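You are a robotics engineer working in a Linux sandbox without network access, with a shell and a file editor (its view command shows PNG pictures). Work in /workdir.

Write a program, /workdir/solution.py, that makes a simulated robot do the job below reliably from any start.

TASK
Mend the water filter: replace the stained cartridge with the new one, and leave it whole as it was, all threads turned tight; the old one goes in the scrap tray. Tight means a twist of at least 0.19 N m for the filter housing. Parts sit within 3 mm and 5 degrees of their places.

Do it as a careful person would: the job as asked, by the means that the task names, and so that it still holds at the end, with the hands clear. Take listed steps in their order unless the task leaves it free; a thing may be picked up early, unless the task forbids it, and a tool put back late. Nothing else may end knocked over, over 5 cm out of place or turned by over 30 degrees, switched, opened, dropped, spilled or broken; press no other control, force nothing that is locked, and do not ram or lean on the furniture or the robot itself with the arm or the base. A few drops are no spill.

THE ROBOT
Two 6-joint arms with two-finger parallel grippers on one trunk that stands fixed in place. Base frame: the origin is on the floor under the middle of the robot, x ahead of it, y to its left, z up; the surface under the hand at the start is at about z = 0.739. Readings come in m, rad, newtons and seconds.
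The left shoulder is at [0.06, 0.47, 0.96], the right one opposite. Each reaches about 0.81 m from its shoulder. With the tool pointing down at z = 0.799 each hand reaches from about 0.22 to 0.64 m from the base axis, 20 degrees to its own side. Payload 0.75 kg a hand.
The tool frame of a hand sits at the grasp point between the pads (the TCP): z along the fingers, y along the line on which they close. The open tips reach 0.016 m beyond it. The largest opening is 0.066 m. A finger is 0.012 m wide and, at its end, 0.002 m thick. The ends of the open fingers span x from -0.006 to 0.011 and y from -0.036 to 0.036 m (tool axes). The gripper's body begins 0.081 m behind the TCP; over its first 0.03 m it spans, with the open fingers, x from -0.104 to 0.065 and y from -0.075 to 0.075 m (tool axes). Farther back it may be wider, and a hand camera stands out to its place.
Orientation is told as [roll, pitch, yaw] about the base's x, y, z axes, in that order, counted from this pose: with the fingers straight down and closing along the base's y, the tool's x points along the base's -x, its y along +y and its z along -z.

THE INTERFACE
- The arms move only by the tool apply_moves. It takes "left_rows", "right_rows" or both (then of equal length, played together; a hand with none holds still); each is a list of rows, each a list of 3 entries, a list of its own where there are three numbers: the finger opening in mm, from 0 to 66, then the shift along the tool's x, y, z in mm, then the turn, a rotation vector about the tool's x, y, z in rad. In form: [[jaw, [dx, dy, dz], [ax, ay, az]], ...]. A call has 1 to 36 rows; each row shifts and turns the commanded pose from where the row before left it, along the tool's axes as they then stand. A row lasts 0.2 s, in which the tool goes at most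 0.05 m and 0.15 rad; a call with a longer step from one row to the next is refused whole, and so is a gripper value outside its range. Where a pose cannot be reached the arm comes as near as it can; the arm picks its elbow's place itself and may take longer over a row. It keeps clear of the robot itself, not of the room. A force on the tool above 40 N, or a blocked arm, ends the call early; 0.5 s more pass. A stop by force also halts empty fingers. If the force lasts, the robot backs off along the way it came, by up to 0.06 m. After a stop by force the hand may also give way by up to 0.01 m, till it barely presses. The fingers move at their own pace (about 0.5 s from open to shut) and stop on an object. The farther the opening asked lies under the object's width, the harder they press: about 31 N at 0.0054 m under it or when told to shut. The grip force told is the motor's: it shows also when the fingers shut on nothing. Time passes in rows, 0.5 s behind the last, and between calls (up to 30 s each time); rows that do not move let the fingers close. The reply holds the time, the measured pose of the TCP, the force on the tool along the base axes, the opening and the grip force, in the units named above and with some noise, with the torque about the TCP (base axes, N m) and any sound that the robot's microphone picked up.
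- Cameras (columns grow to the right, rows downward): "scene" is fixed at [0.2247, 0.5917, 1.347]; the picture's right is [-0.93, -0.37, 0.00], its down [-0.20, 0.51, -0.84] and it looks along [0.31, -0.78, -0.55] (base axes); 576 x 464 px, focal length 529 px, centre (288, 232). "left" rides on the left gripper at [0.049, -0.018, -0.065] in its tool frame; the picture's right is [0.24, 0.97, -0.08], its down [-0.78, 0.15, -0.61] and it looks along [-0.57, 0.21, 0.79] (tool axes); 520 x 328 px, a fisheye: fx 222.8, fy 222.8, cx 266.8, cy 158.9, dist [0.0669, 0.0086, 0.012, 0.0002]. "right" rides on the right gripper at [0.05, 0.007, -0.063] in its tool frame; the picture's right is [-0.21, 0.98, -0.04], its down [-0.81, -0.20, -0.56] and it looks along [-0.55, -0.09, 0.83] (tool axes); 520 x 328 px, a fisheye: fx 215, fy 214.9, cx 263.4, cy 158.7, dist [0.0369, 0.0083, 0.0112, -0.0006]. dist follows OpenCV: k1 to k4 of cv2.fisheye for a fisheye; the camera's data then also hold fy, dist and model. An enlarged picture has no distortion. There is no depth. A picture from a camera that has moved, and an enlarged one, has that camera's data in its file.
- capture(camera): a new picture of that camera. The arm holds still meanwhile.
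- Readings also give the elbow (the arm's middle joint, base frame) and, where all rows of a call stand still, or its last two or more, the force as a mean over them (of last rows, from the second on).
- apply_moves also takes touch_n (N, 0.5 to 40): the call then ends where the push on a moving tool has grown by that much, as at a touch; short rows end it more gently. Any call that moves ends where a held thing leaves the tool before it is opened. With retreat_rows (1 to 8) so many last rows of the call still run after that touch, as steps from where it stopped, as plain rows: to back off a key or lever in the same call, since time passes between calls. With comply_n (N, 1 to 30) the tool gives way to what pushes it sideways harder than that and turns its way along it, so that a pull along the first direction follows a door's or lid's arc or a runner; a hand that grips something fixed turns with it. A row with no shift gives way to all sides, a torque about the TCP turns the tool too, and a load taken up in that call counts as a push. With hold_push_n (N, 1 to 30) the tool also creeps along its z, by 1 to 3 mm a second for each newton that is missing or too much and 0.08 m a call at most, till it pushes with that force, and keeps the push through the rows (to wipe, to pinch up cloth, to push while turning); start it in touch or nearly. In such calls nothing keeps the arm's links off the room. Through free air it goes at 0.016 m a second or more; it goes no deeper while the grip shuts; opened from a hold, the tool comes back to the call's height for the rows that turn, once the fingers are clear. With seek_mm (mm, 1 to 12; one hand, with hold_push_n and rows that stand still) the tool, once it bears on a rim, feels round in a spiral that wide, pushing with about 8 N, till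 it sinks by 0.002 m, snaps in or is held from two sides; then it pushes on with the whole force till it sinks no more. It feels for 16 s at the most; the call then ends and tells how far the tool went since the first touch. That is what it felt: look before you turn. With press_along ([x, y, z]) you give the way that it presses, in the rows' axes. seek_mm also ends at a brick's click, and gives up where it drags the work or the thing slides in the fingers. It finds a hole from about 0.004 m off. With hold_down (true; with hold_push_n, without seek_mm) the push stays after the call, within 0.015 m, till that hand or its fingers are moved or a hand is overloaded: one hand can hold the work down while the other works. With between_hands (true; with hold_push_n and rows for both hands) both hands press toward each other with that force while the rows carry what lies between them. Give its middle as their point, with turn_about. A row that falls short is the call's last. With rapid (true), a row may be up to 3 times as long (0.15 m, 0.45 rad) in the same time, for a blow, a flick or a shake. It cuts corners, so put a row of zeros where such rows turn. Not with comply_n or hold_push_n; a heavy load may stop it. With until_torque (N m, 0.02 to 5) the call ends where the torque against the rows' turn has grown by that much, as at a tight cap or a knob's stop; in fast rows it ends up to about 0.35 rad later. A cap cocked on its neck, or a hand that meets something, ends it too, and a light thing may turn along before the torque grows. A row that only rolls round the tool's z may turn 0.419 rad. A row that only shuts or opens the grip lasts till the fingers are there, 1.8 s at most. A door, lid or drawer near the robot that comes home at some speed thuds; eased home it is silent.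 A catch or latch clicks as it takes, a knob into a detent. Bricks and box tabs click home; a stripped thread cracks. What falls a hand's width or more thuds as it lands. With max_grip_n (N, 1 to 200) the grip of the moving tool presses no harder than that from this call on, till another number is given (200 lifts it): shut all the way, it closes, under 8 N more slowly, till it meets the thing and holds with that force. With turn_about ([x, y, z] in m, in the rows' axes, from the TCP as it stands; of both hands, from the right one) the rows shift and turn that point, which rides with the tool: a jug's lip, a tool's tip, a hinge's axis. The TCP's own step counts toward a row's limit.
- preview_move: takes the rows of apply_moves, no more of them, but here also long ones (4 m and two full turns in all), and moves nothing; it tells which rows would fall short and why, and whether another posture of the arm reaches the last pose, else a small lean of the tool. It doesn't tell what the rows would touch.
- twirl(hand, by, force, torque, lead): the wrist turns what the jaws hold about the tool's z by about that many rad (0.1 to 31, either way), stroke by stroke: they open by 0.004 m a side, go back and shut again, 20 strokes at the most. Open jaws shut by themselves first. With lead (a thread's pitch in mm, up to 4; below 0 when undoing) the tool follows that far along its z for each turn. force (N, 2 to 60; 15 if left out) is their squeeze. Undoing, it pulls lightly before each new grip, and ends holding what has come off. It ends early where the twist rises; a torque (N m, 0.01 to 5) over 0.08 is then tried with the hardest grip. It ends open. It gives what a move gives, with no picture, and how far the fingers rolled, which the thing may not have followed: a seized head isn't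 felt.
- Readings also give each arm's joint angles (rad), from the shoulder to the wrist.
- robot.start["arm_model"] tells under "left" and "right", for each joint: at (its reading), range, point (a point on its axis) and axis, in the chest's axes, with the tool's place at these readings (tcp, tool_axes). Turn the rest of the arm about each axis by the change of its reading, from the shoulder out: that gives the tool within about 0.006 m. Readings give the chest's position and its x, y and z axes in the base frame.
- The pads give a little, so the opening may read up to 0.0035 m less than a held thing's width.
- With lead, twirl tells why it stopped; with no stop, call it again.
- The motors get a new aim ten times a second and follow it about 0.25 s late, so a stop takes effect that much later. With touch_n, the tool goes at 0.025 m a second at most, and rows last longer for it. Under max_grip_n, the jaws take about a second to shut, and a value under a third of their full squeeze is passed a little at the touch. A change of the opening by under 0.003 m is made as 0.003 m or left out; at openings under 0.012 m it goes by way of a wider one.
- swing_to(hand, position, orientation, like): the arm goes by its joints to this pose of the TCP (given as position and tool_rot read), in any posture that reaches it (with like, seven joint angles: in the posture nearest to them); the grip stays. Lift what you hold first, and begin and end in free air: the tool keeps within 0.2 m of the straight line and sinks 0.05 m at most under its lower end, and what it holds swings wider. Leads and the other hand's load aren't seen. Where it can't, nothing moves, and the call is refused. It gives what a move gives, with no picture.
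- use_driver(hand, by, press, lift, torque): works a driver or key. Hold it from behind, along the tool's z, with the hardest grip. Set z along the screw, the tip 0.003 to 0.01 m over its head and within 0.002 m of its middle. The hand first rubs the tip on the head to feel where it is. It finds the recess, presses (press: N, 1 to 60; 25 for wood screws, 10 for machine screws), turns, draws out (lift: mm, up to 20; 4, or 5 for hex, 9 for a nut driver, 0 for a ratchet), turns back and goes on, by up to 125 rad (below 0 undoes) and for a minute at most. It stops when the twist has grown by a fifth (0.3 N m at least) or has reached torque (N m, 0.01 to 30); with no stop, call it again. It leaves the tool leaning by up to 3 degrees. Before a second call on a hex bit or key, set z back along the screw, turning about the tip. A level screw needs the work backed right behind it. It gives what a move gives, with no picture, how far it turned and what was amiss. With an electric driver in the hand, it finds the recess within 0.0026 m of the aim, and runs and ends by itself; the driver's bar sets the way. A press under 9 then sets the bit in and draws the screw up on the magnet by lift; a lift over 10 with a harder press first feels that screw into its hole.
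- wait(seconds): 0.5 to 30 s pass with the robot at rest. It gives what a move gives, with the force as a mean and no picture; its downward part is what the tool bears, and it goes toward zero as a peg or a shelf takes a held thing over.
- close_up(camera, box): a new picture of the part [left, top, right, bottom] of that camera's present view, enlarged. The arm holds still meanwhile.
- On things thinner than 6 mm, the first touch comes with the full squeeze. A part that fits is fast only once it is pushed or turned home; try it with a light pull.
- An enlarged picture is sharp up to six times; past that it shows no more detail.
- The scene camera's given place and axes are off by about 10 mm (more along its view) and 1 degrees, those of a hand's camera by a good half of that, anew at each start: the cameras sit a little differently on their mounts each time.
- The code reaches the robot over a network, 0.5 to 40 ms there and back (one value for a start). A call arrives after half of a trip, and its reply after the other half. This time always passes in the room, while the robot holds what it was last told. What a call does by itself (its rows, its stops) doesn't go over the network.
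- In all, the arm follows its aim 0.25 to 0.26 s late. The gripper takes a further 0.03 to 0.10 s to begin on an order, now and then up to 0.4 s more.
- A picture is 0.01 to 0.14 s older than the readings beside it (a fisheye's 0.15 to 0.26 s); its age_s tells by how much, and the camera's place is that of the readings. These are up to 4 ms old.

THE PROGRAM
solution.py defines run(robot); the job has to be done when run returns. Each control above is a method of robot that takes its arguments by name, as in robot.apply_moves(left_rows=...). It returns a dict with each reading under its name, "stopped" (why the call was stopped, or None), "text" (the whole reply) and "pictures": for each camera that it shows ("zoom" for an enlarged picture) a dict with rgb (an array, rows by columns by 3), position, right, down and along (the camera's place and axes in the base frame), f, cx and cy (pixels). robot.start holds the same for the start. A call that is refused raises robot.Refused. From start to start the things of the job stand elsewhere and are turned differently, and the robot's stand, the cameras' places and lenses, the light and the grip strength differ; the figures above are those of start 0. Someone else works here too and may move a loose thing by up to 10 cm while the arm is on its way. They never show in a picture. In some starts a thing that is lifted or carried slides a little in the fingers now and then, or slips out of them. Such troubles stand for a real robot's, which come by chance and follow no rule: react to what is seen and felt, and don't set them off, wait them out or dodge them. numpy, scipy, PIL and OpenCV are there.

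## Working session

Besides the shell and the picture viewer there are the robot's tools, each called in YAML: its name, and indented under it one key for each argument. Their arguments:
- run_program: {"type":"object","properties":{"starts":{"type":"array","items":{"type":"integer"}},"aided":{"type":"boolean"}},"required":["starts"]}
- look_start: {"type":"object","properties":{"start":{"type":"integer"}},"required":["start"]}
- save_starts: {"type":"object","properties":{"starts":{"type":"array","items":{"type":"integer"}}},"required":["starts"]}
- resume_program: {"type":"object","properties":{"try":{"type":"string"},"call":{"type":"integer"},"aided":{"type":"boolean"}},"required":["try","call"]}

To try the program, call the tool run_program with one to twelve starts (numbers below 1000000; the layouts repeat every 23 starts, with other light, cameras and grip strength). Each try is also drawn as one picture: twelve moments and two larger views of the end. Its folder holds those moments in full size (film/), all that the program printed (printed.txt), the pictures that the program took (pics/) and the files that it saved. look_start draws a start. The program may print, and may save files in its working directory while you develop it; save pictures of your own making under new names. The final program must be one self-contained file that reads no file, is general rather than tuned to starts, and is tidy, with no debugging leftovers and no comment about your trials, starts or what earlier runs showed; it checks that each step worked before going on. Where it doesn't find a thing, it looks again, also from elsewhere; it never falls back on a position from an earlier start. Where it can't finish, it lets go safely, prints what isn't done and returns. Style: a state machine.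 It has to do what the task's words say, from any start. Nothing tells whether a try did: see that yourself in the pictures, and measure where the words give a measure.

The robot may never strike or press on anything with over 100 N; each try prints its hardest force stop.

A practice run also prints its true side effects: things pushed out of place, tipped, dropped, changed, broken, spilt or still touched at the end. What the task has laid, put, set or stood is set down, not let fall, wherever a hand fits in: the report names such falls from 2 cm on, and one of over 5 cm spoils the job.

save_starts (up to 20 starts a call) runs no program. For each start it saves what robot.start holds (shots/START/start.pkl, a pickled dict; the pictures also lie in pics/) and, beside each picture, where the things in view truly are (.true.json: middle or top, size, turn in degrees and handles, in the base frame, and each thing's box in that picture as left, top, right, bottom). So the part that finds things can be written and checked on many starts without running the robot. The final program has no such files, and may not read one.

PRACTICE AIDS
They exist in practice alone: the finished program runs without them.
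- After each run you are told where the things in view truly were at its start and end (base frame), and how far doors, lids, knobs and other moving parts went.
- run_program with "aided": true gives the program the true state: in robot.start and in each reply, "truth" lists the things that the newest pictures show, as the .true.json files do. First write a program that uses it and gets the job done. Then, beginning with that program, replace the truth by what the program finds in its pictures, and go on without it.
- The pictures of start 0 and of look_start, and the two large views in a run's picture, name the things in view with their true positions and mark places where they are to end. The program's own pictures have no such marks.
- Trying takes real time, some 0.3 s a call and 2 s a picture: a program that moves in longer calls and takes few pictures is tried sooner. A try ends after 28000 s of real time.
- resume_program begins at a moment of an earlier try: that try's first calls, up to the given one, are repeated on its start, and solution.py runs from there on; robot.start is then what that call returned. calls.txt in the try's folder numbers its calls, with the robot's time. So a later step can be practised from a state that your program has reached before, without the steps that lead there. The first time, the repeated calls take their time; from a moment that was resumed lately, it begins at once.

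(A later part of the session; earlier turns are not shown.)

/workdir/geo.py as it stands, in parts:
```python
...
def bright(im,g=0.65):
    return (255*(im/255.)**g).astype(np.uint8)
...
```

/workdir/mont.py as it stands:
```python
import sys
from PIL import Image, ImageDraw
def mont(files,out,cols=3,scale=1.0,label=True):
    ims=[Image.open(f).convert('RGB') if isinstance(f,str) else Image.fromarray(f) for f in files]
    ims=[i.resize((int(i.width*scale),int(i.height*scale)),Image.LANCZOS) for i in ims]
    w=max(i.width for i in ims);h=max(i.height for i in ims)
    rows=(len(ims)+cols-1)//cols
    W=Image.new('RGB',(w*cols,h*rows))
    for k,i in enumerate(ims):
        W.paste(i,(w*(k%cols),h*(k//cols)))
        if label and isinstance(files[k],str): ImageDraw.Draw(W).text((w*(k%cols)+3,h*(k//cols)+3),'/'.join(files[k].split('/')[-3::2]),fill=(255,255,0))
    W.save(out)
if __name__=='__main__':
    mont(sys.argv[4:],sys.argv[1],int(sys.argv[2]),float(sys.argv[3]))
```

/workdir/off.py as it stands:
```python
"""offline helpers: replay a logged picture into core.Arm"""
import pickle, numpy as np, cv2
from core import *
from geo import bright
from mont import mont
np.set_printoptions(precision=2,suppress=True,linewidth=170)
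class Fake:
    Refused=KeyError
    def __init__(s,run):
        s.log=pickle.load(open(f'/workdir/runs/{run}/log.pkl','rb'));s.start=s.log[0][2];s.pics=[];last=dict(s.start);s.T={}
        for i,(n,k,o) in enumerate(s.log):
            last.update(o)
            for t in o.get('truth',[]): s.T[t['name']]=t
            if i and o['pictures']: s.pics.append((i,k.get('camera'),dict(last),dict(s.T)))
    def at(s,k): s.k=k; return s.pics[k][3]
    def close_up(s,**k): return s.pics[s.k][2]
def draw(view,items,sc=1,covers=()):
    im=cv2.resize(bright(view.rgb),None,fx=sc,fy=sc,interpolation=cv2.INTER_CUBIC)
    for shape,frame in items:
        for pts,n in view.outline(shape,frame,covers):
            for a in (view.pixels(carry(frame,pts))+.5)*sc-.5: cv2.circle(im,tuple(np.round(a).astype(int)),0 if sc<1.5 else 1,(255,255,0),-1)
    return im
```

```bash
cd /workdir; cat runs/009_start0/printed.txt
```

```text
F [ 455.57 -140.73  732.19] -102.84586769337777 size 1.0041660794489713 slack [ 0.    0.41  0.22 -0.81  0.84  2.69] true [0.458, -0.142] 0.739 -104.0 0.9990917347865578 new [ 533.7  -307.42  733.16]
  servo [ 0.33  1.22 -2.55] [-0.18  0.46  4.94]
  servo [-0.43  0.25  1.97] [ 0.26 -0.12  0.08]
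down 24.9 p [ -1.27   0.69 155.79] f [0.4 0.6 1.7] tq [-0.05  0.11 -0.01] o 66.0 0.1 q6 2.89 ["right joints allow a turn about the tool's z of: [0.175, -5.934]"]
[ 0.12 -1.29  7.41]
grip 26.1 p [ -0.94  -1.28 153.09] f [-0.9 -0.2  3. ] tq [ 0.02 -0.11 -0.03] o 57.8 24.4 q6 2.89 
roll 28.2 p [  1.26  -1.57 153.74] f [4.6 3.4 3.8] tq [-0.17  0.19 -0.05] o 57.8 24.5 q6 1.46 
roll 30.4 p [  1.45   0.94 154.57] f [6.2 4.8 5.7] tq [ 0.26  0.31 -0.07] o 57.8 24.8 q6 0.01 
roll 32.5 p [ -0.53   1.54 154.82] f [1.7 1.5 8.6] tq [ 0.03  0.12 -0.08] o 57.8 24.8 q6 -1.45 
roll 34.6 p [ -1.23  -0.37 155.29] f [-0.7 -2.   9.8] tq [-0.06  0.03 -0.1 ] o 57.8 24.8 q6 -2.9 
   true filter housing [0.458, -0.142, 0.84] -132.0 0 [0.775, 0.905]
   true water filter [0.481, -0.087, 0.835] -104.0 0 [0.739, 0.93]
grip 41.4 p [ -0.94  -1.38 153.19] f [2.  0.5 8.6] tq [-0.05  0.3   0.07] o 57.9 24.5 q6 2.89 
roll 43.5 p [  1.45  -1.87 153.64] f [3.4 2.5 3.8] tq [-0.16  0.17 -0.07] o 57.9 24.4 q6 1.46 
roll 45.7 p [  1.85   1.04 154.37] f [5.1 3.  5.1] tq [ 0.24  0.13 -0.04] o 57.9 24.7 q6 0.0 
roll 47.9 p [ -0.54   1.54 154.71] f [0.7 1.3 7.7] tq [0.01 0.08 0.  ] o 57.9 24.9 q6 -1.45 
roll 50.0 p [ -1.33  -0.48 154.99] f [-2.6 -2.5  8.9] tq [-0.12 -0.16 -0.07] o 57.9 24.1 q6 -2.9 
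   true filter housing [0.458, -0.142, 0.843] -162.0 0 [0.778, 0.908]
   true water filter [0.481, -0.087, 0.835] -104.0 0 [0.739, 0.93]
grip 57.0 p [ -1.04  -1.48 152.5 ] f [-1.3 -1.7  0.6] tq [-0.09 -0.26  0.02] o 57.4 25.2 q6 2.9 
roll 59.1 p [  1.16  -2.18 153.26] f [ 1.  -0.9  0.1] tq [ 0.22 -0.33  0.  ] o 57.4 24.7 q6 1.45 
roll 61.2 p [ -0.53  -0.17 153.55] f [ 0.  -1.4  4.2] tq [ 0.15 -0.09 -0.05] o 57.3 24.3 q6 0.01 
   true filter housing [0.456, -0.143, 0.844] 4.0 1 [0.778, 0.91]
   true water filter [0.481, -0.087, 0.835] -104.0 0 [0.739, 0.93]
up 63.0 p [ -5.09  -3.2  160.43] f [-1.9 -2.  -2.8] tq [ 0.1  -0.02 -0.02] o 57.3 24.6 q6 -0.0 
   true filter housing [0.453, -0.145, 0.851] 5.0 3 [0.785, 0.918]
   true water filter [0.481, -0.087, 0.835] -104.0 0 [0.739, 0.93]
up 69.2 p [ -3.18  -0.87 312.49] f [-4.8 -3.7 -3.9] tq [ 0.07 -0.07 -0.01] o 57.3 24.2 q6 0.01 
   true filter housing [0.456, -0.142, 1.003] 4.0 6 [0.935, 1.072]
   true water filter [0.481, -0.087, 0.835] -104.0 0 [0.739, 0.93]
   true centring cap [0.459, -0.142, 0.882] -105.0 0 [0.871, 0.894]
3:-0.4/0.5 6:-0.5/0.8 9:0.0/0.4 12:-0.3/1.1 15:0.2/0.2 18:-0.7/0.9 21:-0.0/-0.1 24:-0.4/0.4 27:0.1/0.2 30:2.5/6.9 33:4.6/14.2 
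   true filter housing [0.341, -0.326, 0.804] -8.0 0 [0.739, 0.869]
  servo [-4.06 -1.66 -4.65] [ 0.04 -0.31  0.62]
  servo [0.39 0.6  1.55] [-0.21  0.14  0.02]
cap 104.7 p [  2.02   2.69 154.26] f [2.2 1.2 8. ] tq [-0.15  0.07  0.  ] o 47.3 14.2 q6 -0.05 
cap up 107.2 p [ -2.27  -0.39 174.1 ] f [ 1.4  0.4 -1.4] tq [ 0.02 -0.09  0.  ] o 47.3 14.6 q6 -0.06 
   true centring cap [0.454, -0.145, 0.903] -105.0 1 [0.891, 0.914]
   true stained cartridge [0.458, -0.142, 0.826] -104.0 0 [0.772, 0.879]
3:-0.8/0.7 6:-0.9/0.9 9:-1.0/1.7 12:-0.4/0.4 15:-0.4/1.1 18:-0.6/0.7 21:-0.8/1.1 24:-0.4/1.2 27:-1.2/1.8 30:-0.5/1.2 33:-1.1/0.7 36:-0.4/3.1 39:2.2/12.5 42:2.4/12.7 45:3.3/18.4 
   true centring cap [0.301, -0.217, 0.75] -98.0 0 [0.739, 0.762]
   true centring cap [0.301, -0.217, 0.75] -98.0 0 [0.739, 0.762]
  servo [-4.41  1.33 -2.55] [-0.48  0.52  1.35]
  servo [-1.88 -0.73 -2.29] [ 0.07 -0.3  -0.05]
  servo [0.15 0.7  0.69] [ 0.32 -0.17 -0.23]
cart 149.0 p [  0.24   2.32 128.99] f [-1.3 -1.3  0.9] tq [ 0.08 -0.16  0.03] o 39.4 18.8 q6 -0.05 
cart up 152.3 p [ -2.98  -1.25 151.33] f [-0.3  0.9 -2.8] tq [ 0.07 -0.06 -0.03] o 39.3 18.4 q6 -0.06 
   true water filter [0.48, -0.087, 0.835] -105.0 0 [0.739, 0.93]
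   true stained cartridge [0.456, -0.144, 0.848] -105.0 4 [0.793, 0.903]
3:-0.4/0.8 6:-0.8/0.9 9:-0.3/0.1 12:0.7/0.6 15:0.4/0.6 18:0.3/0.4 21:0.9/0.6 24:0.5/0.3 27:0.3/0.9 30:1.4/-0.4 33:1.0/-0.1 36:0.8/1.3 39:0.8/0.4 42:0.8/-0.3 45:2.9/1.4 
   true stained cartridge [0.316, -0.02, 0.793] -83.0 0 [0.739, 0.846]
```

```bash
cd /workdir; python3 - <<'E'
from off import *
F=Fake('009_start0')
for k,(i,c,l,T) in enumerate(F.pics): print(k,i,c[0],np.round(np.array(l['right_position'])*1000).astype(int),round(l['right_opening']*1000),end=' | ')
def im(k,box=None):
    a=bright(F.pics[k][2]['pictures']['zoom']['rgb'])
    if box: x,y,w=box; a=cv2.resize(a[y:y+w,x:x+w],(520,520),interpolation=cv2.INTER_CUBIC)
    return a
n=len(F.pics)
mont([im(k) for k in (15,18,28,41,n-4,n-3,n-2,n-1)],'/tmp/a.png',4,.9)
E
```

```text
0 3 r [ 329 -170 1083] 66 | 1 4 l [ 329 -170 1083] 66 | 2 5 r [ 329 -170 1083] 66 | 3 7 r [ 416 -156 1003] 66 | 4 9 r [ 415 -131  951] 66 | 5 11 r [ 458 -172  955] 66 | 6 13 r [ 459 -138  945] 66 | 7 14 r [ 459 -138  945] 66 | 8 17 r [ 458 -136  934] 66 | 9 19 r [ 457 -140  932] 66 | 10 21 r [ 455 -140  927] 66 | 11 23 r [ 455 -138  895] 66 | 12 29 r [ 455 -139  894] 58 | 13 37 r [ 455 -139  894] 58 | 14 43 r [ 456 -138  892] 57 | 15 44 r [ 456 -138  892] 57 | 16 46 r [ 452 -141  900] 57 | 17 48 r [ 452 -140 1052] 57 | 18 50 r [ 332 -326  882] 57 | 19 62 r [ 337 -325  854] 57 | 20 65 r [ 323 -330  889] 66 | 21 68 r [ 358 -140  936] 66 | 22 70 r [ 349 -188  899] 66 | 23 72 r [ 459 -221  923] 66 | 24 74 r [ 459 -139  930] 66 | 25 76 r [ 462 -136  923] 66 | 26 78 r [ 458 -137  917] 66 | 27 80 r [ 458 -136  895] 66 | 28 82 r [ 459 -136  894] 47 | 29 84 r [ 454 -139  913] 47 | 30 86 r [ 299 -211  797] 47 | 31 102 r [ 301 -211  756] 48 | 32 105 r [ 292 -226  785] 66 |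 33 108 r [ 356 -138  928] 66 | 34 110 r [ 354 -194  890] 66 | 35 112 r [ 458 -221  914] 66 | 36 114 r [ 459 -140  921] 66 | 37 116 r [ 461 -133  908] 66 | 38 118 r [ 460 -137  908] 66 | 39 120 r [ 458 -137  905] 66 | 40 122 r [ 457 -136  871] 66 | 41 125 r [ 454 -140  890] 39 | 42 127 r [304 -25 880] 39 | 43 145 r [299 -32 868] 66 | 44 148 r [ 358 -136  923] 66 | 45 150 r [ 348 -201  896] 66 | 46 152 r [ 454 -216  914] 66 | 47 154 r [ 458 -139  919] 66 | 48 156 r [ 459 -132  854] 66 | 49 157 s [ 459 -132  854] 66 | 50 158 s [ 459 -132  854] 66 | 
```

View /tmp/a.png

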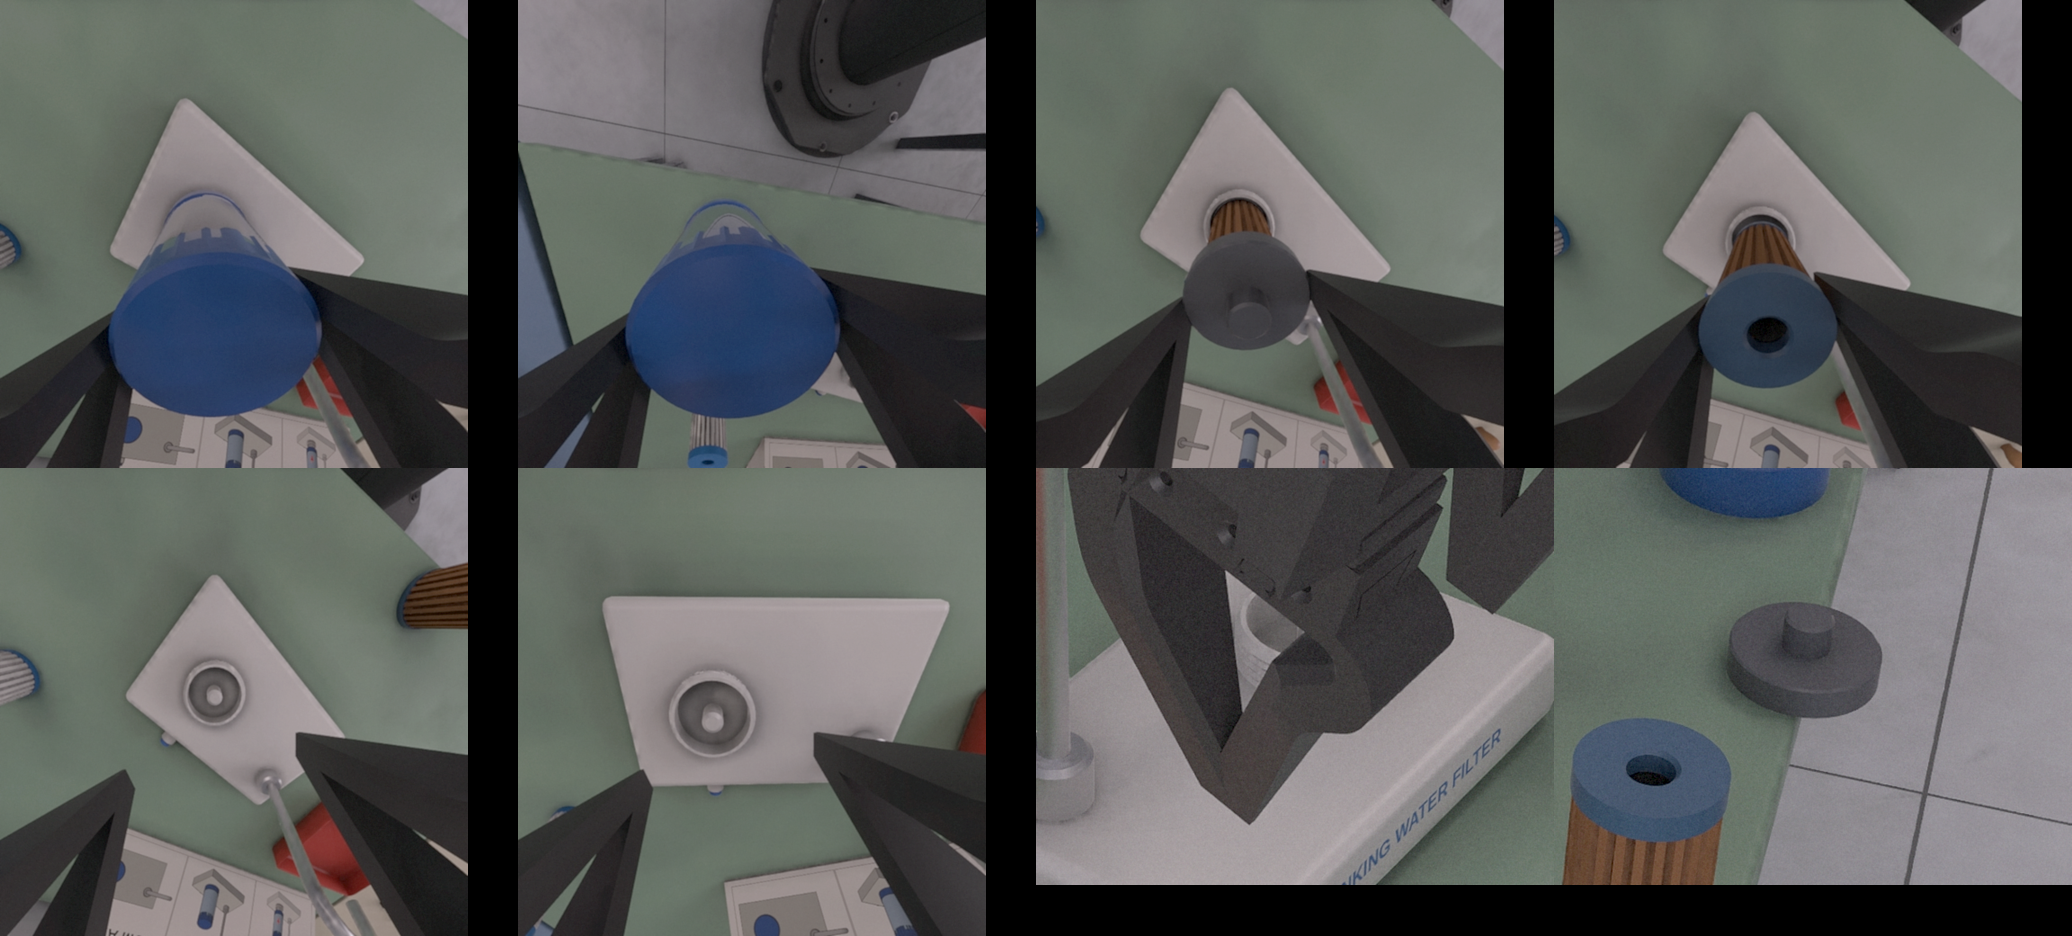

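```bash
cd /workdir && ls && cat build.sh && cat src/a_geom.py src/b_shapes.py
```

```text
__pycache__
build.sh
core.py
dev.py
ef.py
exp.py
fitbase.py
fitfinger.py
geo.py
kin.py
kin2.py
mont.py
off.py
pics
runs
sfm.py
shots
solution.py
src
st_10.pkl
start0
t1.py
t2.py
tab.py
#!/bin/bash
cd /workdir; cat src/[a-z]_*.py > core.py
import itertools

import cv2
import numpy as np
from scipy.ndimage import map_coordinates
from scipy.optimize import least_squares
from scipy.spatial.transform import Rotation

# ---------------------------------------------------------------- geometry
# Lengths are in mm and angles in rad. A pose is a 4 x 4 matrix.

DEG = np.pi / 180
UP = np.array([0.0, 0.0, 1.0])
FINGERS_DOWN = np.diag([-1.0, 1.0, -1.0])
norm = np.linalg.norm
inv = np.linalg.inv


def rot(vector):
    return cv2.Rodrigues(np.asarray(vector, float))[0]


def rotvec(matrix):
    return Rotation.from_matrix(matrix).as_rotvec()


def pose(place=(0, 0, 0), axes=None):
    result = np.eye(4)
    result[:3, 3] = place
    if axes is not None:
        result[:3, :3] = axes
    return result


def carry(frame, points):
    return np.asarray(points, float) @ frame[:3, :3].T + frame[:3, 3]


def raised(frame, height):
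    return pose(UP * height) @ frame


def unit(vector):
    return np.asarray(vector, float) / max(norm(vector), 1e-9)


def angle_between(a, b):
    return np.arctan2(norm(np.cross(a, b)), np.dot(a, b))


def swing(a, b):
    """The shortest rotation that takes direction a to direction b."""
    return rot(unit(np.cross(a, b)) * angle_between(a, b))


def about(point, axes):
    """The rotation `axes` about `point`, as a pose."""
    return pose(point - axes @ point, axes)


def wrap(angle):
    return (angle + np.pi) % (2 * np.pi) - np.pi


def heading(angle):
    return np.array([np.cos(angle), np.sin(angle), 0.0])


def bearing(vector):
    return np.arctan2(vector[1], vector[0])


def pointing(yaw=0.0, lean=0.0):
    """Tool axes with the fingers down, then leaning out by `lean` towards `yaw`."""
    return rot(UP * yaw) @ rot([0, -lean, 0]) @ FINGERS_DOWN


def between(a, b, part):
    turn = rotvec(b[:3, :3] @ a[:3, :3].T)
    return pose(a[:3, 3] + part * (b[:3, 3] - a[:3, 3]), rot(part * turn) @ a[:3, :3])


# ------------------------------------------------------------------ shapes
# A shape is a list of convex pieces, front to back. The filter's parts share one
# size factor, which is measured. Round parts have their origin in the middle of their foot.


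class Piece:
    """A convex piece of one colour; only the outline at its `crisp` corners is an edge."""

    def __init__(self, colour, corners, crisp=None):
        self.colour = colour
        self.corners = np.asarray(corners, float)
        self.crisp = np.ones(len(corners), bool) if crisp is None else crisp(self.corners)

    def lifted(self, height):
        return Piece(self.colour, self.corners + UP * height, lambda _: self.crisp)


def lathe(*profile):
    angles = np.linspace(0, 2 * np.pi, 60, endpoint=False)
    return np.concatenate([np.c_[r * np.cos(angles), r * np.sin(angles), np.full(60, z)]
                           for r, z in profile])


def rounded_block(back, front, side, radius, *profile):
    centres = [(front - radius, side - radius), (back + radius, side - radius),
               (back + radius, radius - side), (front - radius, radius - side)]
    return np.array([(x, y, z) + (radius - inset) * heading((k + part) * np.pi / 2)
                     for inset, z in profile for k, (x, y) in enumerate(centres)
                     for part in np.linspace(0, 1, 6)])


def finger(opening, side, length=1.0):
    tip = np.array([[-2, 0, 16], [8, 0, 16], [8, 1.72, 16], [-2, 1.72, 16]])
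    root = np.array([[-13.1, 3, -15], [14, 3, -15], [14, 15.55, -15], [-13.1, 15.55, -15]])
    return (np.r_[tip, tip + length * (root - tip)] + (0, opening / 2, 0)) * (1, side, 1)


DECK = 33.0
HOUSING_HEIGHT, HOUSING_RADIUS = 130.0, 29.0
CARTRIDGE_HEIGHT, CARTRIDGE_RADIUS = 106.8, 19.5

BLOCK = [Piece("white", rounded_block(-128.8, 55.4, 58.0, 6.0,
                                      (3.7, 0), (0, 3.7), (0, DECK - 3.6), (3.6, DECK)))]
HOUSING = [Piece("blue", lathe((27.05, 130), (29, 128.1), (29, 118)), lambda c: c[:, 2] > 120),
           Piece("blue", lathe((29.4, 0), (29.4, 12)), lambda c: c[:, 2] < 1)]
CARTRIDGE = [Piece("blue", lathe((19.5, 106.8), (19.5, 100)), lambda c: c[:, 2] > 102),
             Piece("blue", lathe((19.5, 0), (19.5, 6.8)), lambda c: c[:, 2] < 1)]
CLOSED_FILTER = [piece.lifted(DECK + 0.3) for piece in HOUSING] + BLOCK


def corners_of(shape):
    return np.concatenate([piece.corners for piece in shape])


def sized(size):
    return np.diag([size, size, size, 1.0])
```

```bash
cd /workdir && cat src/c_vision.py
```

```text
# ------------------------------------------------------------------ vision

COLOURS = {"blue": (-0.6, -0.4, 1.0), "dark": (-0.3, -0.4, -0.3),
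           "white": (0.9, -0.6, 0.4), "red": (1.0, -1.0, 0.0)}


def within(polygon, pixels, margin):
    """Which pixels lie in the convex hull of `polygon`, widened by `margin`."""
    hull = cv2.convexHull(polygon.astype(np.float32))[:, 0].astype(float)
    sides = np.roll(hull, -1, 0) - hull
    normals = sides[:, ::-1] * (1, -1) / (norm(sides, axis=1)[:, None] + 1e-9)
    return (pixels @ normals.T - (hull * normals).sum(1) < margin).all(1)


class Fit:
    """A fitted pose; for each piece, its visible outline points and the share of them on an edge."""

    def __init__(self, frame, shares, counts):
        self.pose, self.shares, self.counts = frame, np.array(shares), np.array(counts)

    def good(self, share=0.6, count=8):
        """Whether the first piece, and each other one that is in plain sight, fits."""
        judged = self.counts >= count
        return bool(judged[0] and self.shares[judged].min() >= share)

    def support(self):
        return self.shares @ self.counts


class View:
    """An undistorted picture, its camera's pose, and the things that hide parts of it."""

    def __init__(self, picture, camera=None):
        self.rgb = np.asarray(picture["rgb"], np.float32)
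        self.focal = picture["f"]
        self.centre = np.array([picture["cx"], picture["cy"]]) - 0.5
        if camera is None:
            axes = np.array([picture["right"], picture["down"], picture["along"]]).T
            camera = pose(1000 * np.array(picture["position"]), rot(rotvec(axes)))
        self.camera = camera
        self.covers = []
        self._layers = {}

    def layer(self, colour, blur=0.8):
        if (colour, blur) not in self._layers:
            mixed = self.rgb @ np.array(COLOURS[colour], np.float32)
            self._layers[colour, blur] = cv2.GaussianBlur(mixed, (0, 0), blur)
        return self._layers[colour, blur]

    def pixels(self, points):
        local = (points - self.camera[:3, 3]) @ self.camera[:3, :3]
        return self.centre + self.focal * local[..., :2] / np.maximum(local[..., 2:], 5.0)

    def shows(self, pixels, covers=()):
        seen = ((pixels > 4) & (pixels < np.array(self.rgb.shape[1::-1]) - 5)).all(1)
        for polygon in itertools.chain(self.covers, covers):
            seen &= ~within(polygon, pixels, 4)
        return seen

    @staticmethod
    def sample(layer, pixels):
        return map_coordinates(layer, [pixels[..., 1], pixels[..., 0]], order=1, mode="nearest")

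    def outline(self, shape, frame, covers=(), gap=4.0):
        """For each piece, the visible points of its outline and their outward normals."""
        drawn = [self.pixels(carry(frame, piece.corners)) for piece in shape]
        result = []
        for rank, (piece, corners) in enumerate(zip(shape, drawn)):
            first = cv2.convexHull(corners.astype(np.float32), returnPoints=False).ravel()
            second = np.roll(first, -1)
            sides = corners[second] - corners[first]
            lengths = norm(sides, axis=1) + 1e-9
            run = np.r_[0, np.cumsum(lengths)]
            step = max(gap, run[-1] / 600)
            along = np.arange(step / 2, run[-1], step)
            k = np.searchsorted(run, along) - 1
            part = ((along - run[k]) / lengths[k])[:, None]
            points = piece.corners[first[k]] * (1 - part) + piece.corners[second[k]] * part
            normals = sides[k, ::-1] * (1, -1) / lengths[k, None]
            in_front = [np.concatenate(drawn[:rank])] if rank else []
            keep = self.shows(self.pixels(carry(frame, points)), [*covers, *in_front])
            keep &= piece.crisp[first[k]] | piece.crisp[second[k]]
            result.append((points[keep], normals[keep]))
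        return result

    def edges(self, colour, pixels, normals, reach):
        """How far along each normal the colour ends, and whether it clearly does."""
        steps = np.arange(-reach - 2, reach + 2.01, 0.5)
        across = np.array([-1.5, 0, 1.5])[:, None] * (normals[:, ::-1] * (-1, 1))[:, None, None]
        probes = pixels[:, None, None] + steps[:, None, None] * normals[:, None, None] + across
        profile = self.sample(self.layer(colour), probes).mean(2)
        drop = profile[:, :-6] - profile[:, 6:]
        rows = np.arange(len(pixels))
        k = np.clip(drop.argmax(1), 1, drop.shape[1] - 2)
        before, peak, after = drop[rows, k - 1], drop[rows, k], drop[rows, k + 1]
        clear = (peak > 4) & (peak >= before) & (peak >= after)
        shift = 0.25 * (before - after) / np.minimum(before - 2 * peak + after, -1e-6)
        return np.where(clear, steps[k + 3] + shift, 0.0), clear

    def contrast(self, shape, frames, covers=()):
        """How well the outline meets edges at each of many poses near the first one."""
        frames = np.asarray(frames)
        total = np.zeros(len(frames))
        for piece, (points, normals) in zip(shape, self.outline(shape, frames[0], covers)):
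            moved = points @ frames[:, :3, :3].transpose(0, 2, 1) + frames[:, None, :3, 3]
            pixels, layer = self.pixels(moved), self.layer(piece.colour, 1.5)
            drop = self.sample(layer, pixels - 2.5 * normals) - self.sample(layer, pixels + 2.5 * normals)
            total += np.clip(drop, 0, 12).sum(1) / (len(points) + 8)
        return total

    def slide(self, shape, frame, reach, covers=()):
        """The pose, shifted across the line of sight by up to `reach`, that fits best."""
        sight = carry(frame, corners_of(shape).mean(0)) - self.camera[:3, 3]
        axes = swing(UP, unit(sight) * np.sign(sight[2]))
        count = min(int(reach / (2.5 * norm(sight) / self.focal)) + 1, 25)
        grid = np.linspace(-reach, reach, 2 * count + 1)
        frames = [frame] + [pose(axes @ (x, y, 0)) @ frame for x in grid for y in grid]
        return frames[self.contrast(shape, frames, covers).argmax()]

    def refine(self, shape, frame, covers=(), reaches=(10, 7, 5, 3, 2, 2), shift=20.0, tilt=4 * DEG):
        """Draws the outline onto the nearest edges; `shift` and `tilt` tell how far to trust `frame`."""
        pivot = carry(frame, corners_of(shape).mean(0))
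        spread = np.r_[np.ones(3) * shift, np.ones(3) * tilt]

        def moved(change):
            change = change * spread
            return pose(change[:3]) @ about(pivot, rot(change[3:])) @ frame

        def measure(change, reach):
            found = []
            for piece, (points, normals) in zip(shape, self.outline(shape, moved(change), covers)):
                pixels = self.pixels(carry(moved(change), points))
                found.append((points, normals, pixels, *self.edges(piece.colour, pixels, normals, reach)))
            return found

        change = np.zeros(6)
        for reach in reaches:
            points, normals, pixels, offsets, clear = map(np.concatenate, zip(*measure(change, reach)))
            for _ in range(3):
                misses = np.array([((self.pixels(carry(moved(change + nudge), points)) - pixels) * normals).sum(1)
                                   - offsets for nudge in np.r_[np.zeros((1, 6)), 1e-4 * np.eye(6)]])
                slopes = (misses[1:] - misses[0]) / 1e-4
                weights = clear / (1 + (5 * misses[0] / reach) ** 2) / (0.4 * reach) ** 2
                change = change - np.linalg.solve((slopes * weights) @ slopes.T + np.eye(6),
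                                                  (slopes * weights) @ misses[0] + change)
        hits = [clear & (abs(offsets) < 1.0) for *_, offsets, clear in measure(change, 3)]
        return Fit(moved(change), [hit.sum() / max(len(hit), 1) for hit in hits], [len(hit) for hit in hits])

    def plan(self, layer, height, area, step):
        """A layer as seen from straight above, had all of it the given height."""
        xs, ys = np.arange(area[0], area[1], step), np.arange(area[2], area[3], step)
        points = np.stack([*np.meshgrid(xs, ys, indexing="ij"), np.full((len(xs), len(ys)), height)], -1)
        pixels = self.pixels(points)
        seen = self.shows(pixels.reshape(-1, 2)).reshape(pixels.shape[:2])
        return self.sample(layer, pixels), seen, points

    def discs(self, colour, radius, height, area, most=5):
        """The likeliest middles of level discs of about this radius and height."""
        step = radius / 12
        level, seen, points = self.plan(self.layer(colour), height, area, step)
        slopes = np.array(np.gradient(cv2.GaussianBlur(level, (0, 0), 0.8)))
        slopes = slopes * seen / (norm(slopes, axis=0) + 3)
        offsets = np.mgrid[-18:19, -18:19]
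        distance = norm(offsets, axis=0) + 1e-9
        radii = np.arange(10.0, 15.1, 0.5)
        scores = []
        for r in radii:
            ring = np.exp(-(distance - r) ** 2)
            scores.append(-sum(cv2.filter2D(slope, -1, ring * offset / distance / ring.sum(),
                                            borderType=cv2.BORDER_CONSTANT)
                               for slope, offset in zip(slopes, offsets)))
        best, which = np.max(scores, 0), np.argmax(scores, 0)
        eye, found = self.camera[:3, 3], []
        while len(found) < most and best.max() > 0.2:
            at = np.unravel_index(best.argmax(), best.shape)
            found.append(eye + (points[at] - eye) * 12 / radii[which[at]])
            best[norm(points - points[at], axis=2) < 0.6 * radius] = 0
        return found


def fit_standing(view, shape, size, top, lean=8 * DEG):
    """Fits an upright housing or cartridge whose top is seen at about `top`."""
    height = corners_of(shape)[:, 2].max()
    frame = pose(top - UP * height * size) @ sized(size)
    frame = view.refine(shape[:1], frame, reaches=(5, 3, 2), tilt=0.5 * DEG).pose
    top = carry(frame, UP * height)
    grid = np.linspace(-lean, lean, 21)
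    frames = [frame] + [about(top, rot((x, y, 0))) @ frame for x in grid for y in grid]
    lid = view.pixels(carry(frame, shape[0].corners))
    frame = frames[view.contrast(shape[1:], frames, [lid]).argmax()]
    return view.refine(shape, frame, reaches=(4, 3, 2, 2))


def find_standing(view, shape, size, floor, area):
    """The best fit of an upright housing or cartridge in the area, or None."""
    radius, _, height = shape[0].corners.max(0) * size
    fits = [fit_standing(view, shape, size, top) for top in view.discs("blue", radius, floor + height, area)]
    fits = [fit for fit in fits if fit.good(0.4, 5)]
    return max(fits, key=lambda fit: fit.support() / (fit.counts.sum() + 4), default=None)


def find_block(view, housing):
    """The best fit of the filter's block under a housing, or None."""
    covers = [view.pixels(carry(housing, corners_of(HOUSING)))]
    frames = [housing @ pose(-UP * DECK, rot(UP * yaw)) for yaw in np.arange(0, 360, 3) * DEG]
    scores = [view.contrast(BLOCK, [frame], covers)[0] for frame in frames]
    fits = [view.refine(BLOCK, frames[k], covers, shift=8.0) for k in np.argsort(scores)[-4:]]
    return max((fit for fit in fits if fit.good(0.6, 30)), key=Fit.support, default=None)
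```

```bash
cd /workdir && cat src/d_arm.py src/e_calib.py
```

```text
# -------------------------------------------------------------------- arms

JOINTS = [0, 1, 3, 4, 5, 6]
OPEN = 66.0
WIDE_BOX, NEAR_BOX, FINGER_BOX = [80, 20, 460, 220], [125, 0, 425, 230], [130, 30, 390, 290]


class Trouble(Exception):
    """A step did not work."""


class Link:
    """Passes calls on to the robot and keeps the newest readings."""

    def __init__(self, robot):
        self.robot = robot
        self.readings = dict(robot.start)

    def call(self, name, **arguments):
        try:
            reply = getattr(self.robot, name)(**arguments)
        except self.robot.Refused as refusal:
            raise Trouble(f"{name} was refused: {refusal}") from refusal
        self.readings.update(reply)
        return reply


class Arm:
    """One arm. `slack` is how far its joints truly stand from their readings."""

    def __init__(self, link, side):
        self.link, self.side = link, side
        model = link.readings["arm_model"][side]
        chest = pose(1000 * np.array(link.readings["chest position"]),
                     rot(rotvec(np.array(link.readings["chest axes"]).T)))
        self.zero = np.array(model["at"])[JOINTS]
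        self.limits = np.array(model["range"])[JOINTS].T
        self.pivots = carry(chest, 1000 * np.array(model["point"])[JOINTS])
        self.axes = np.array([chest[:3, :3] @ unit(model["axis"][k]) for k in JOINTS])
        self.home = chest @ pose(1000 * np.array(model["tcp"]), rot(rotvec(np.array(model["tool_axes"]).T)))
        self.shoulder = self.pivots[1]
        self.slack = np.zeros(6)
        self.mount = None
        self.jaw = OPEN

    def read(self, name):
        return np.array(self.link.readings[f"{self.side}_{name}"], float)

    def opening(self):
        return 1000 * float(self.read("opening"))

    def forward(self, joints):
        """The tool's pose at these joint angles, and how it changes with each of them."""
        frame, pivots, axes = np.eye(4), [], []
        for pivot, axis, angle in zip(self.pivots, self.axes, joints - self.zero):
            pivots.append(carry(frame, pivot))
            axes.append(frame[:3, :3] @ axis)
            frame = frame @ about(pivot, rot(axis * angle))
        frame = frame @ self.home
        return frame, np.c_[np.cross(axes, frame[:3, 3] - pivots), 200 * np.array(axes)].T

    def solve(self, goal, joints):
        """The joint angles near `joints` that bring the tool to `goal`, or next to it."""
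        for _ in range(40):
            frame, slopes = self.forward(joints)
            miss = np.r_[goal[:3, 3] - frame[:3, 3], 200 * rotvec(goal[:3, :3] @ frame[:3, :3].T)]
            if norm(miss) < 0.01:
                break
            step = np.linalg.solve(slopes.T @ slopes + 10 * np.eye(6), slopes.T @ miss)
            joints = joints + step * min(1.0, 0.3 / abs(step).max())
            joints[2] = max(joints[2], 0.02)
        return joints

    def joints(self):
        axes = Rotation.from_euler("xyz", self.read("tool_rot")).as_matrix() @ FINGERS_DOWN
        return self.solve(pose(1000 * self.read("position"), axes), self.read("joint angles")[JOINTS])

    def pose(self):
        return self.forward(self.joints() + self.slack)[0]

    def correct(self, true_pose):
        joints = self.joints()
        self.slack = self.solve(true_pose, joints + self.slack) - joints

    def route(self, goals, pace=25.0):
        """Joint readings along straight lines through the goals, a row apart."""
        route, here = [self.joints() + self.slack], self.pose()
        for goal in goals:
            turn = norm(rotvec(goal[:3, :3] @ here[:3, :3].T))
            count = int(max(norm(goal[:3, 3] - here[:3, 3]), 220 * turn) / pace) + 1
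            for k in range(count):
                route.append(self.solve(between(here, goal, (k + 1) / count), route[-1]))
            here = goal
        return [joints - self.slack for joints in route]

    def follow(self, route, **options):
        frames = [self.forward(joints)[0] for joints in route]
        steps = [inv(a) @ b for a, b in zip(frames, frames[1:])]
        return self.play([[self.jaw, step[:3, 3].tolist(), rotvec(step[:3, :3]).tolist()] for step in steps],
                         **options)

    def play(self, rows, **options):
        for first in range(0, len(rows), 36):
            reply = self.link.call("apply_moves", **{f"{self.side}_rows": rows[first:first + 36]}, **options)
            if reply["stopped"]:
                break
        return reply

    def move(self, *goals, pace=25.0, **options):
        return self.follow(self.route(goals, pace), **options)

    def stay(self, count=1, **options):
        return self.play([[self.jaw, [0, 0, 0], [0, 0, 0]]] * count, **options)

    def set_jaw(self, opening, **options):
        self.jaw = float(np.clip(opening, 0, OPEN))
        return self.stay(2, **options)

    def look(self, box=NEAR_BOX):
        picture = self.link.call("close_up", camera=self.side, box=box)["pictures"]["zoom"]
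        if self.mount is None:
            return View(picture)
        hand = self.pose()
        view = View(picture, hand @ self.mount)
        view.covers = [view.pixels(carry(hand, finger(self.opening(), side, 1.8))) for side in (1, -1)]
        return view

    def find_camera(self):
        """Finds where the camera sits on the hand, from the outline of the open fingers."""
        view = self.look(FINGER_BOX)
        view.camera = inv(self.forward(self.joints())[0]) @ view.camera
        shape = [Piece("dark", finger(self.opening(), side), lambda c: c[:, 2] > 0) for side in (1, -1)]
        sight = unit(UP * 16 - view.camera[:3, 3])
        fits = [view.refine(shape, view.slide(shape, pose(depth * sight), 12.0),
                            reaches=(6, 4, 3, 2, 2), shift=8.0, tilt=0.3 * DEG) for depth in range(-16, 17, 4)]
        best = max(fits, key=lambda fit: fit.shares.sum())
        if best.good(0.8, 25):
            self.mount = inv(best.pose) @ view.camera
        return self.mount is not None


# ------------------------------------------------------------- calibration

OFFSET_SPREAD = np.array([0.5, 1.0, 1.5, 3.0, 3.0, 4.0]) * DEG
PLAY_SPREAD = np.array([0.7, 0.2, 0.3, 0.4, 0.4, 1.0]) * DEG


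def rigid(frame):
    """A shape's pose without its size factor."""
    return pose(frame[:3, 3], frame[:3, :3] / norm(frame[:3, 0]))


def calibrate(arm, sightings, filter_pose, size):
    """The filter's pose and size, and the arm's mean slack, that explain all sightings.

    A sighting holds the joint readings and the camera's pose in the filter's own
    unscaled frame.
    """
    def unpack(x):
        return pose(x[:3], rot(UP * x[3])), x[4], x[5:]

    def misses(x):
        frame, factor, offsets = unpack(x)
        result = [offsets / OFFSET_SPREAD]
        for joints, camera in sightings:
            hand = frame @ pose(factor * camera[:3, 3], camera[:3, :3]) @ inv(arm.mount)
            expected, slopes = arm.forward(joints + offsets)
            miss = np.r_[hand[:3, 3] - expected[:3, 3], 200 * rotvec(hand[:3, :3] @ expected[:3, :3].T)]
            scatter = (slopes * PLAY_SPREAD ** 2) @ slopes.T + np.eye(6)
            result.append(np.linalg.solve(np.linalg.cholesky(scatter), miss))
        return np.concatenate(result)

    start = np.r_[filter_pose[:3, 3], bearing(filter_pose[:3, 0]), size, np.zeros(6)]
    return unpack(least_squares(misses, start, loss="soft_l1", f_scale=2.0, x_scale="jac").x)
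```

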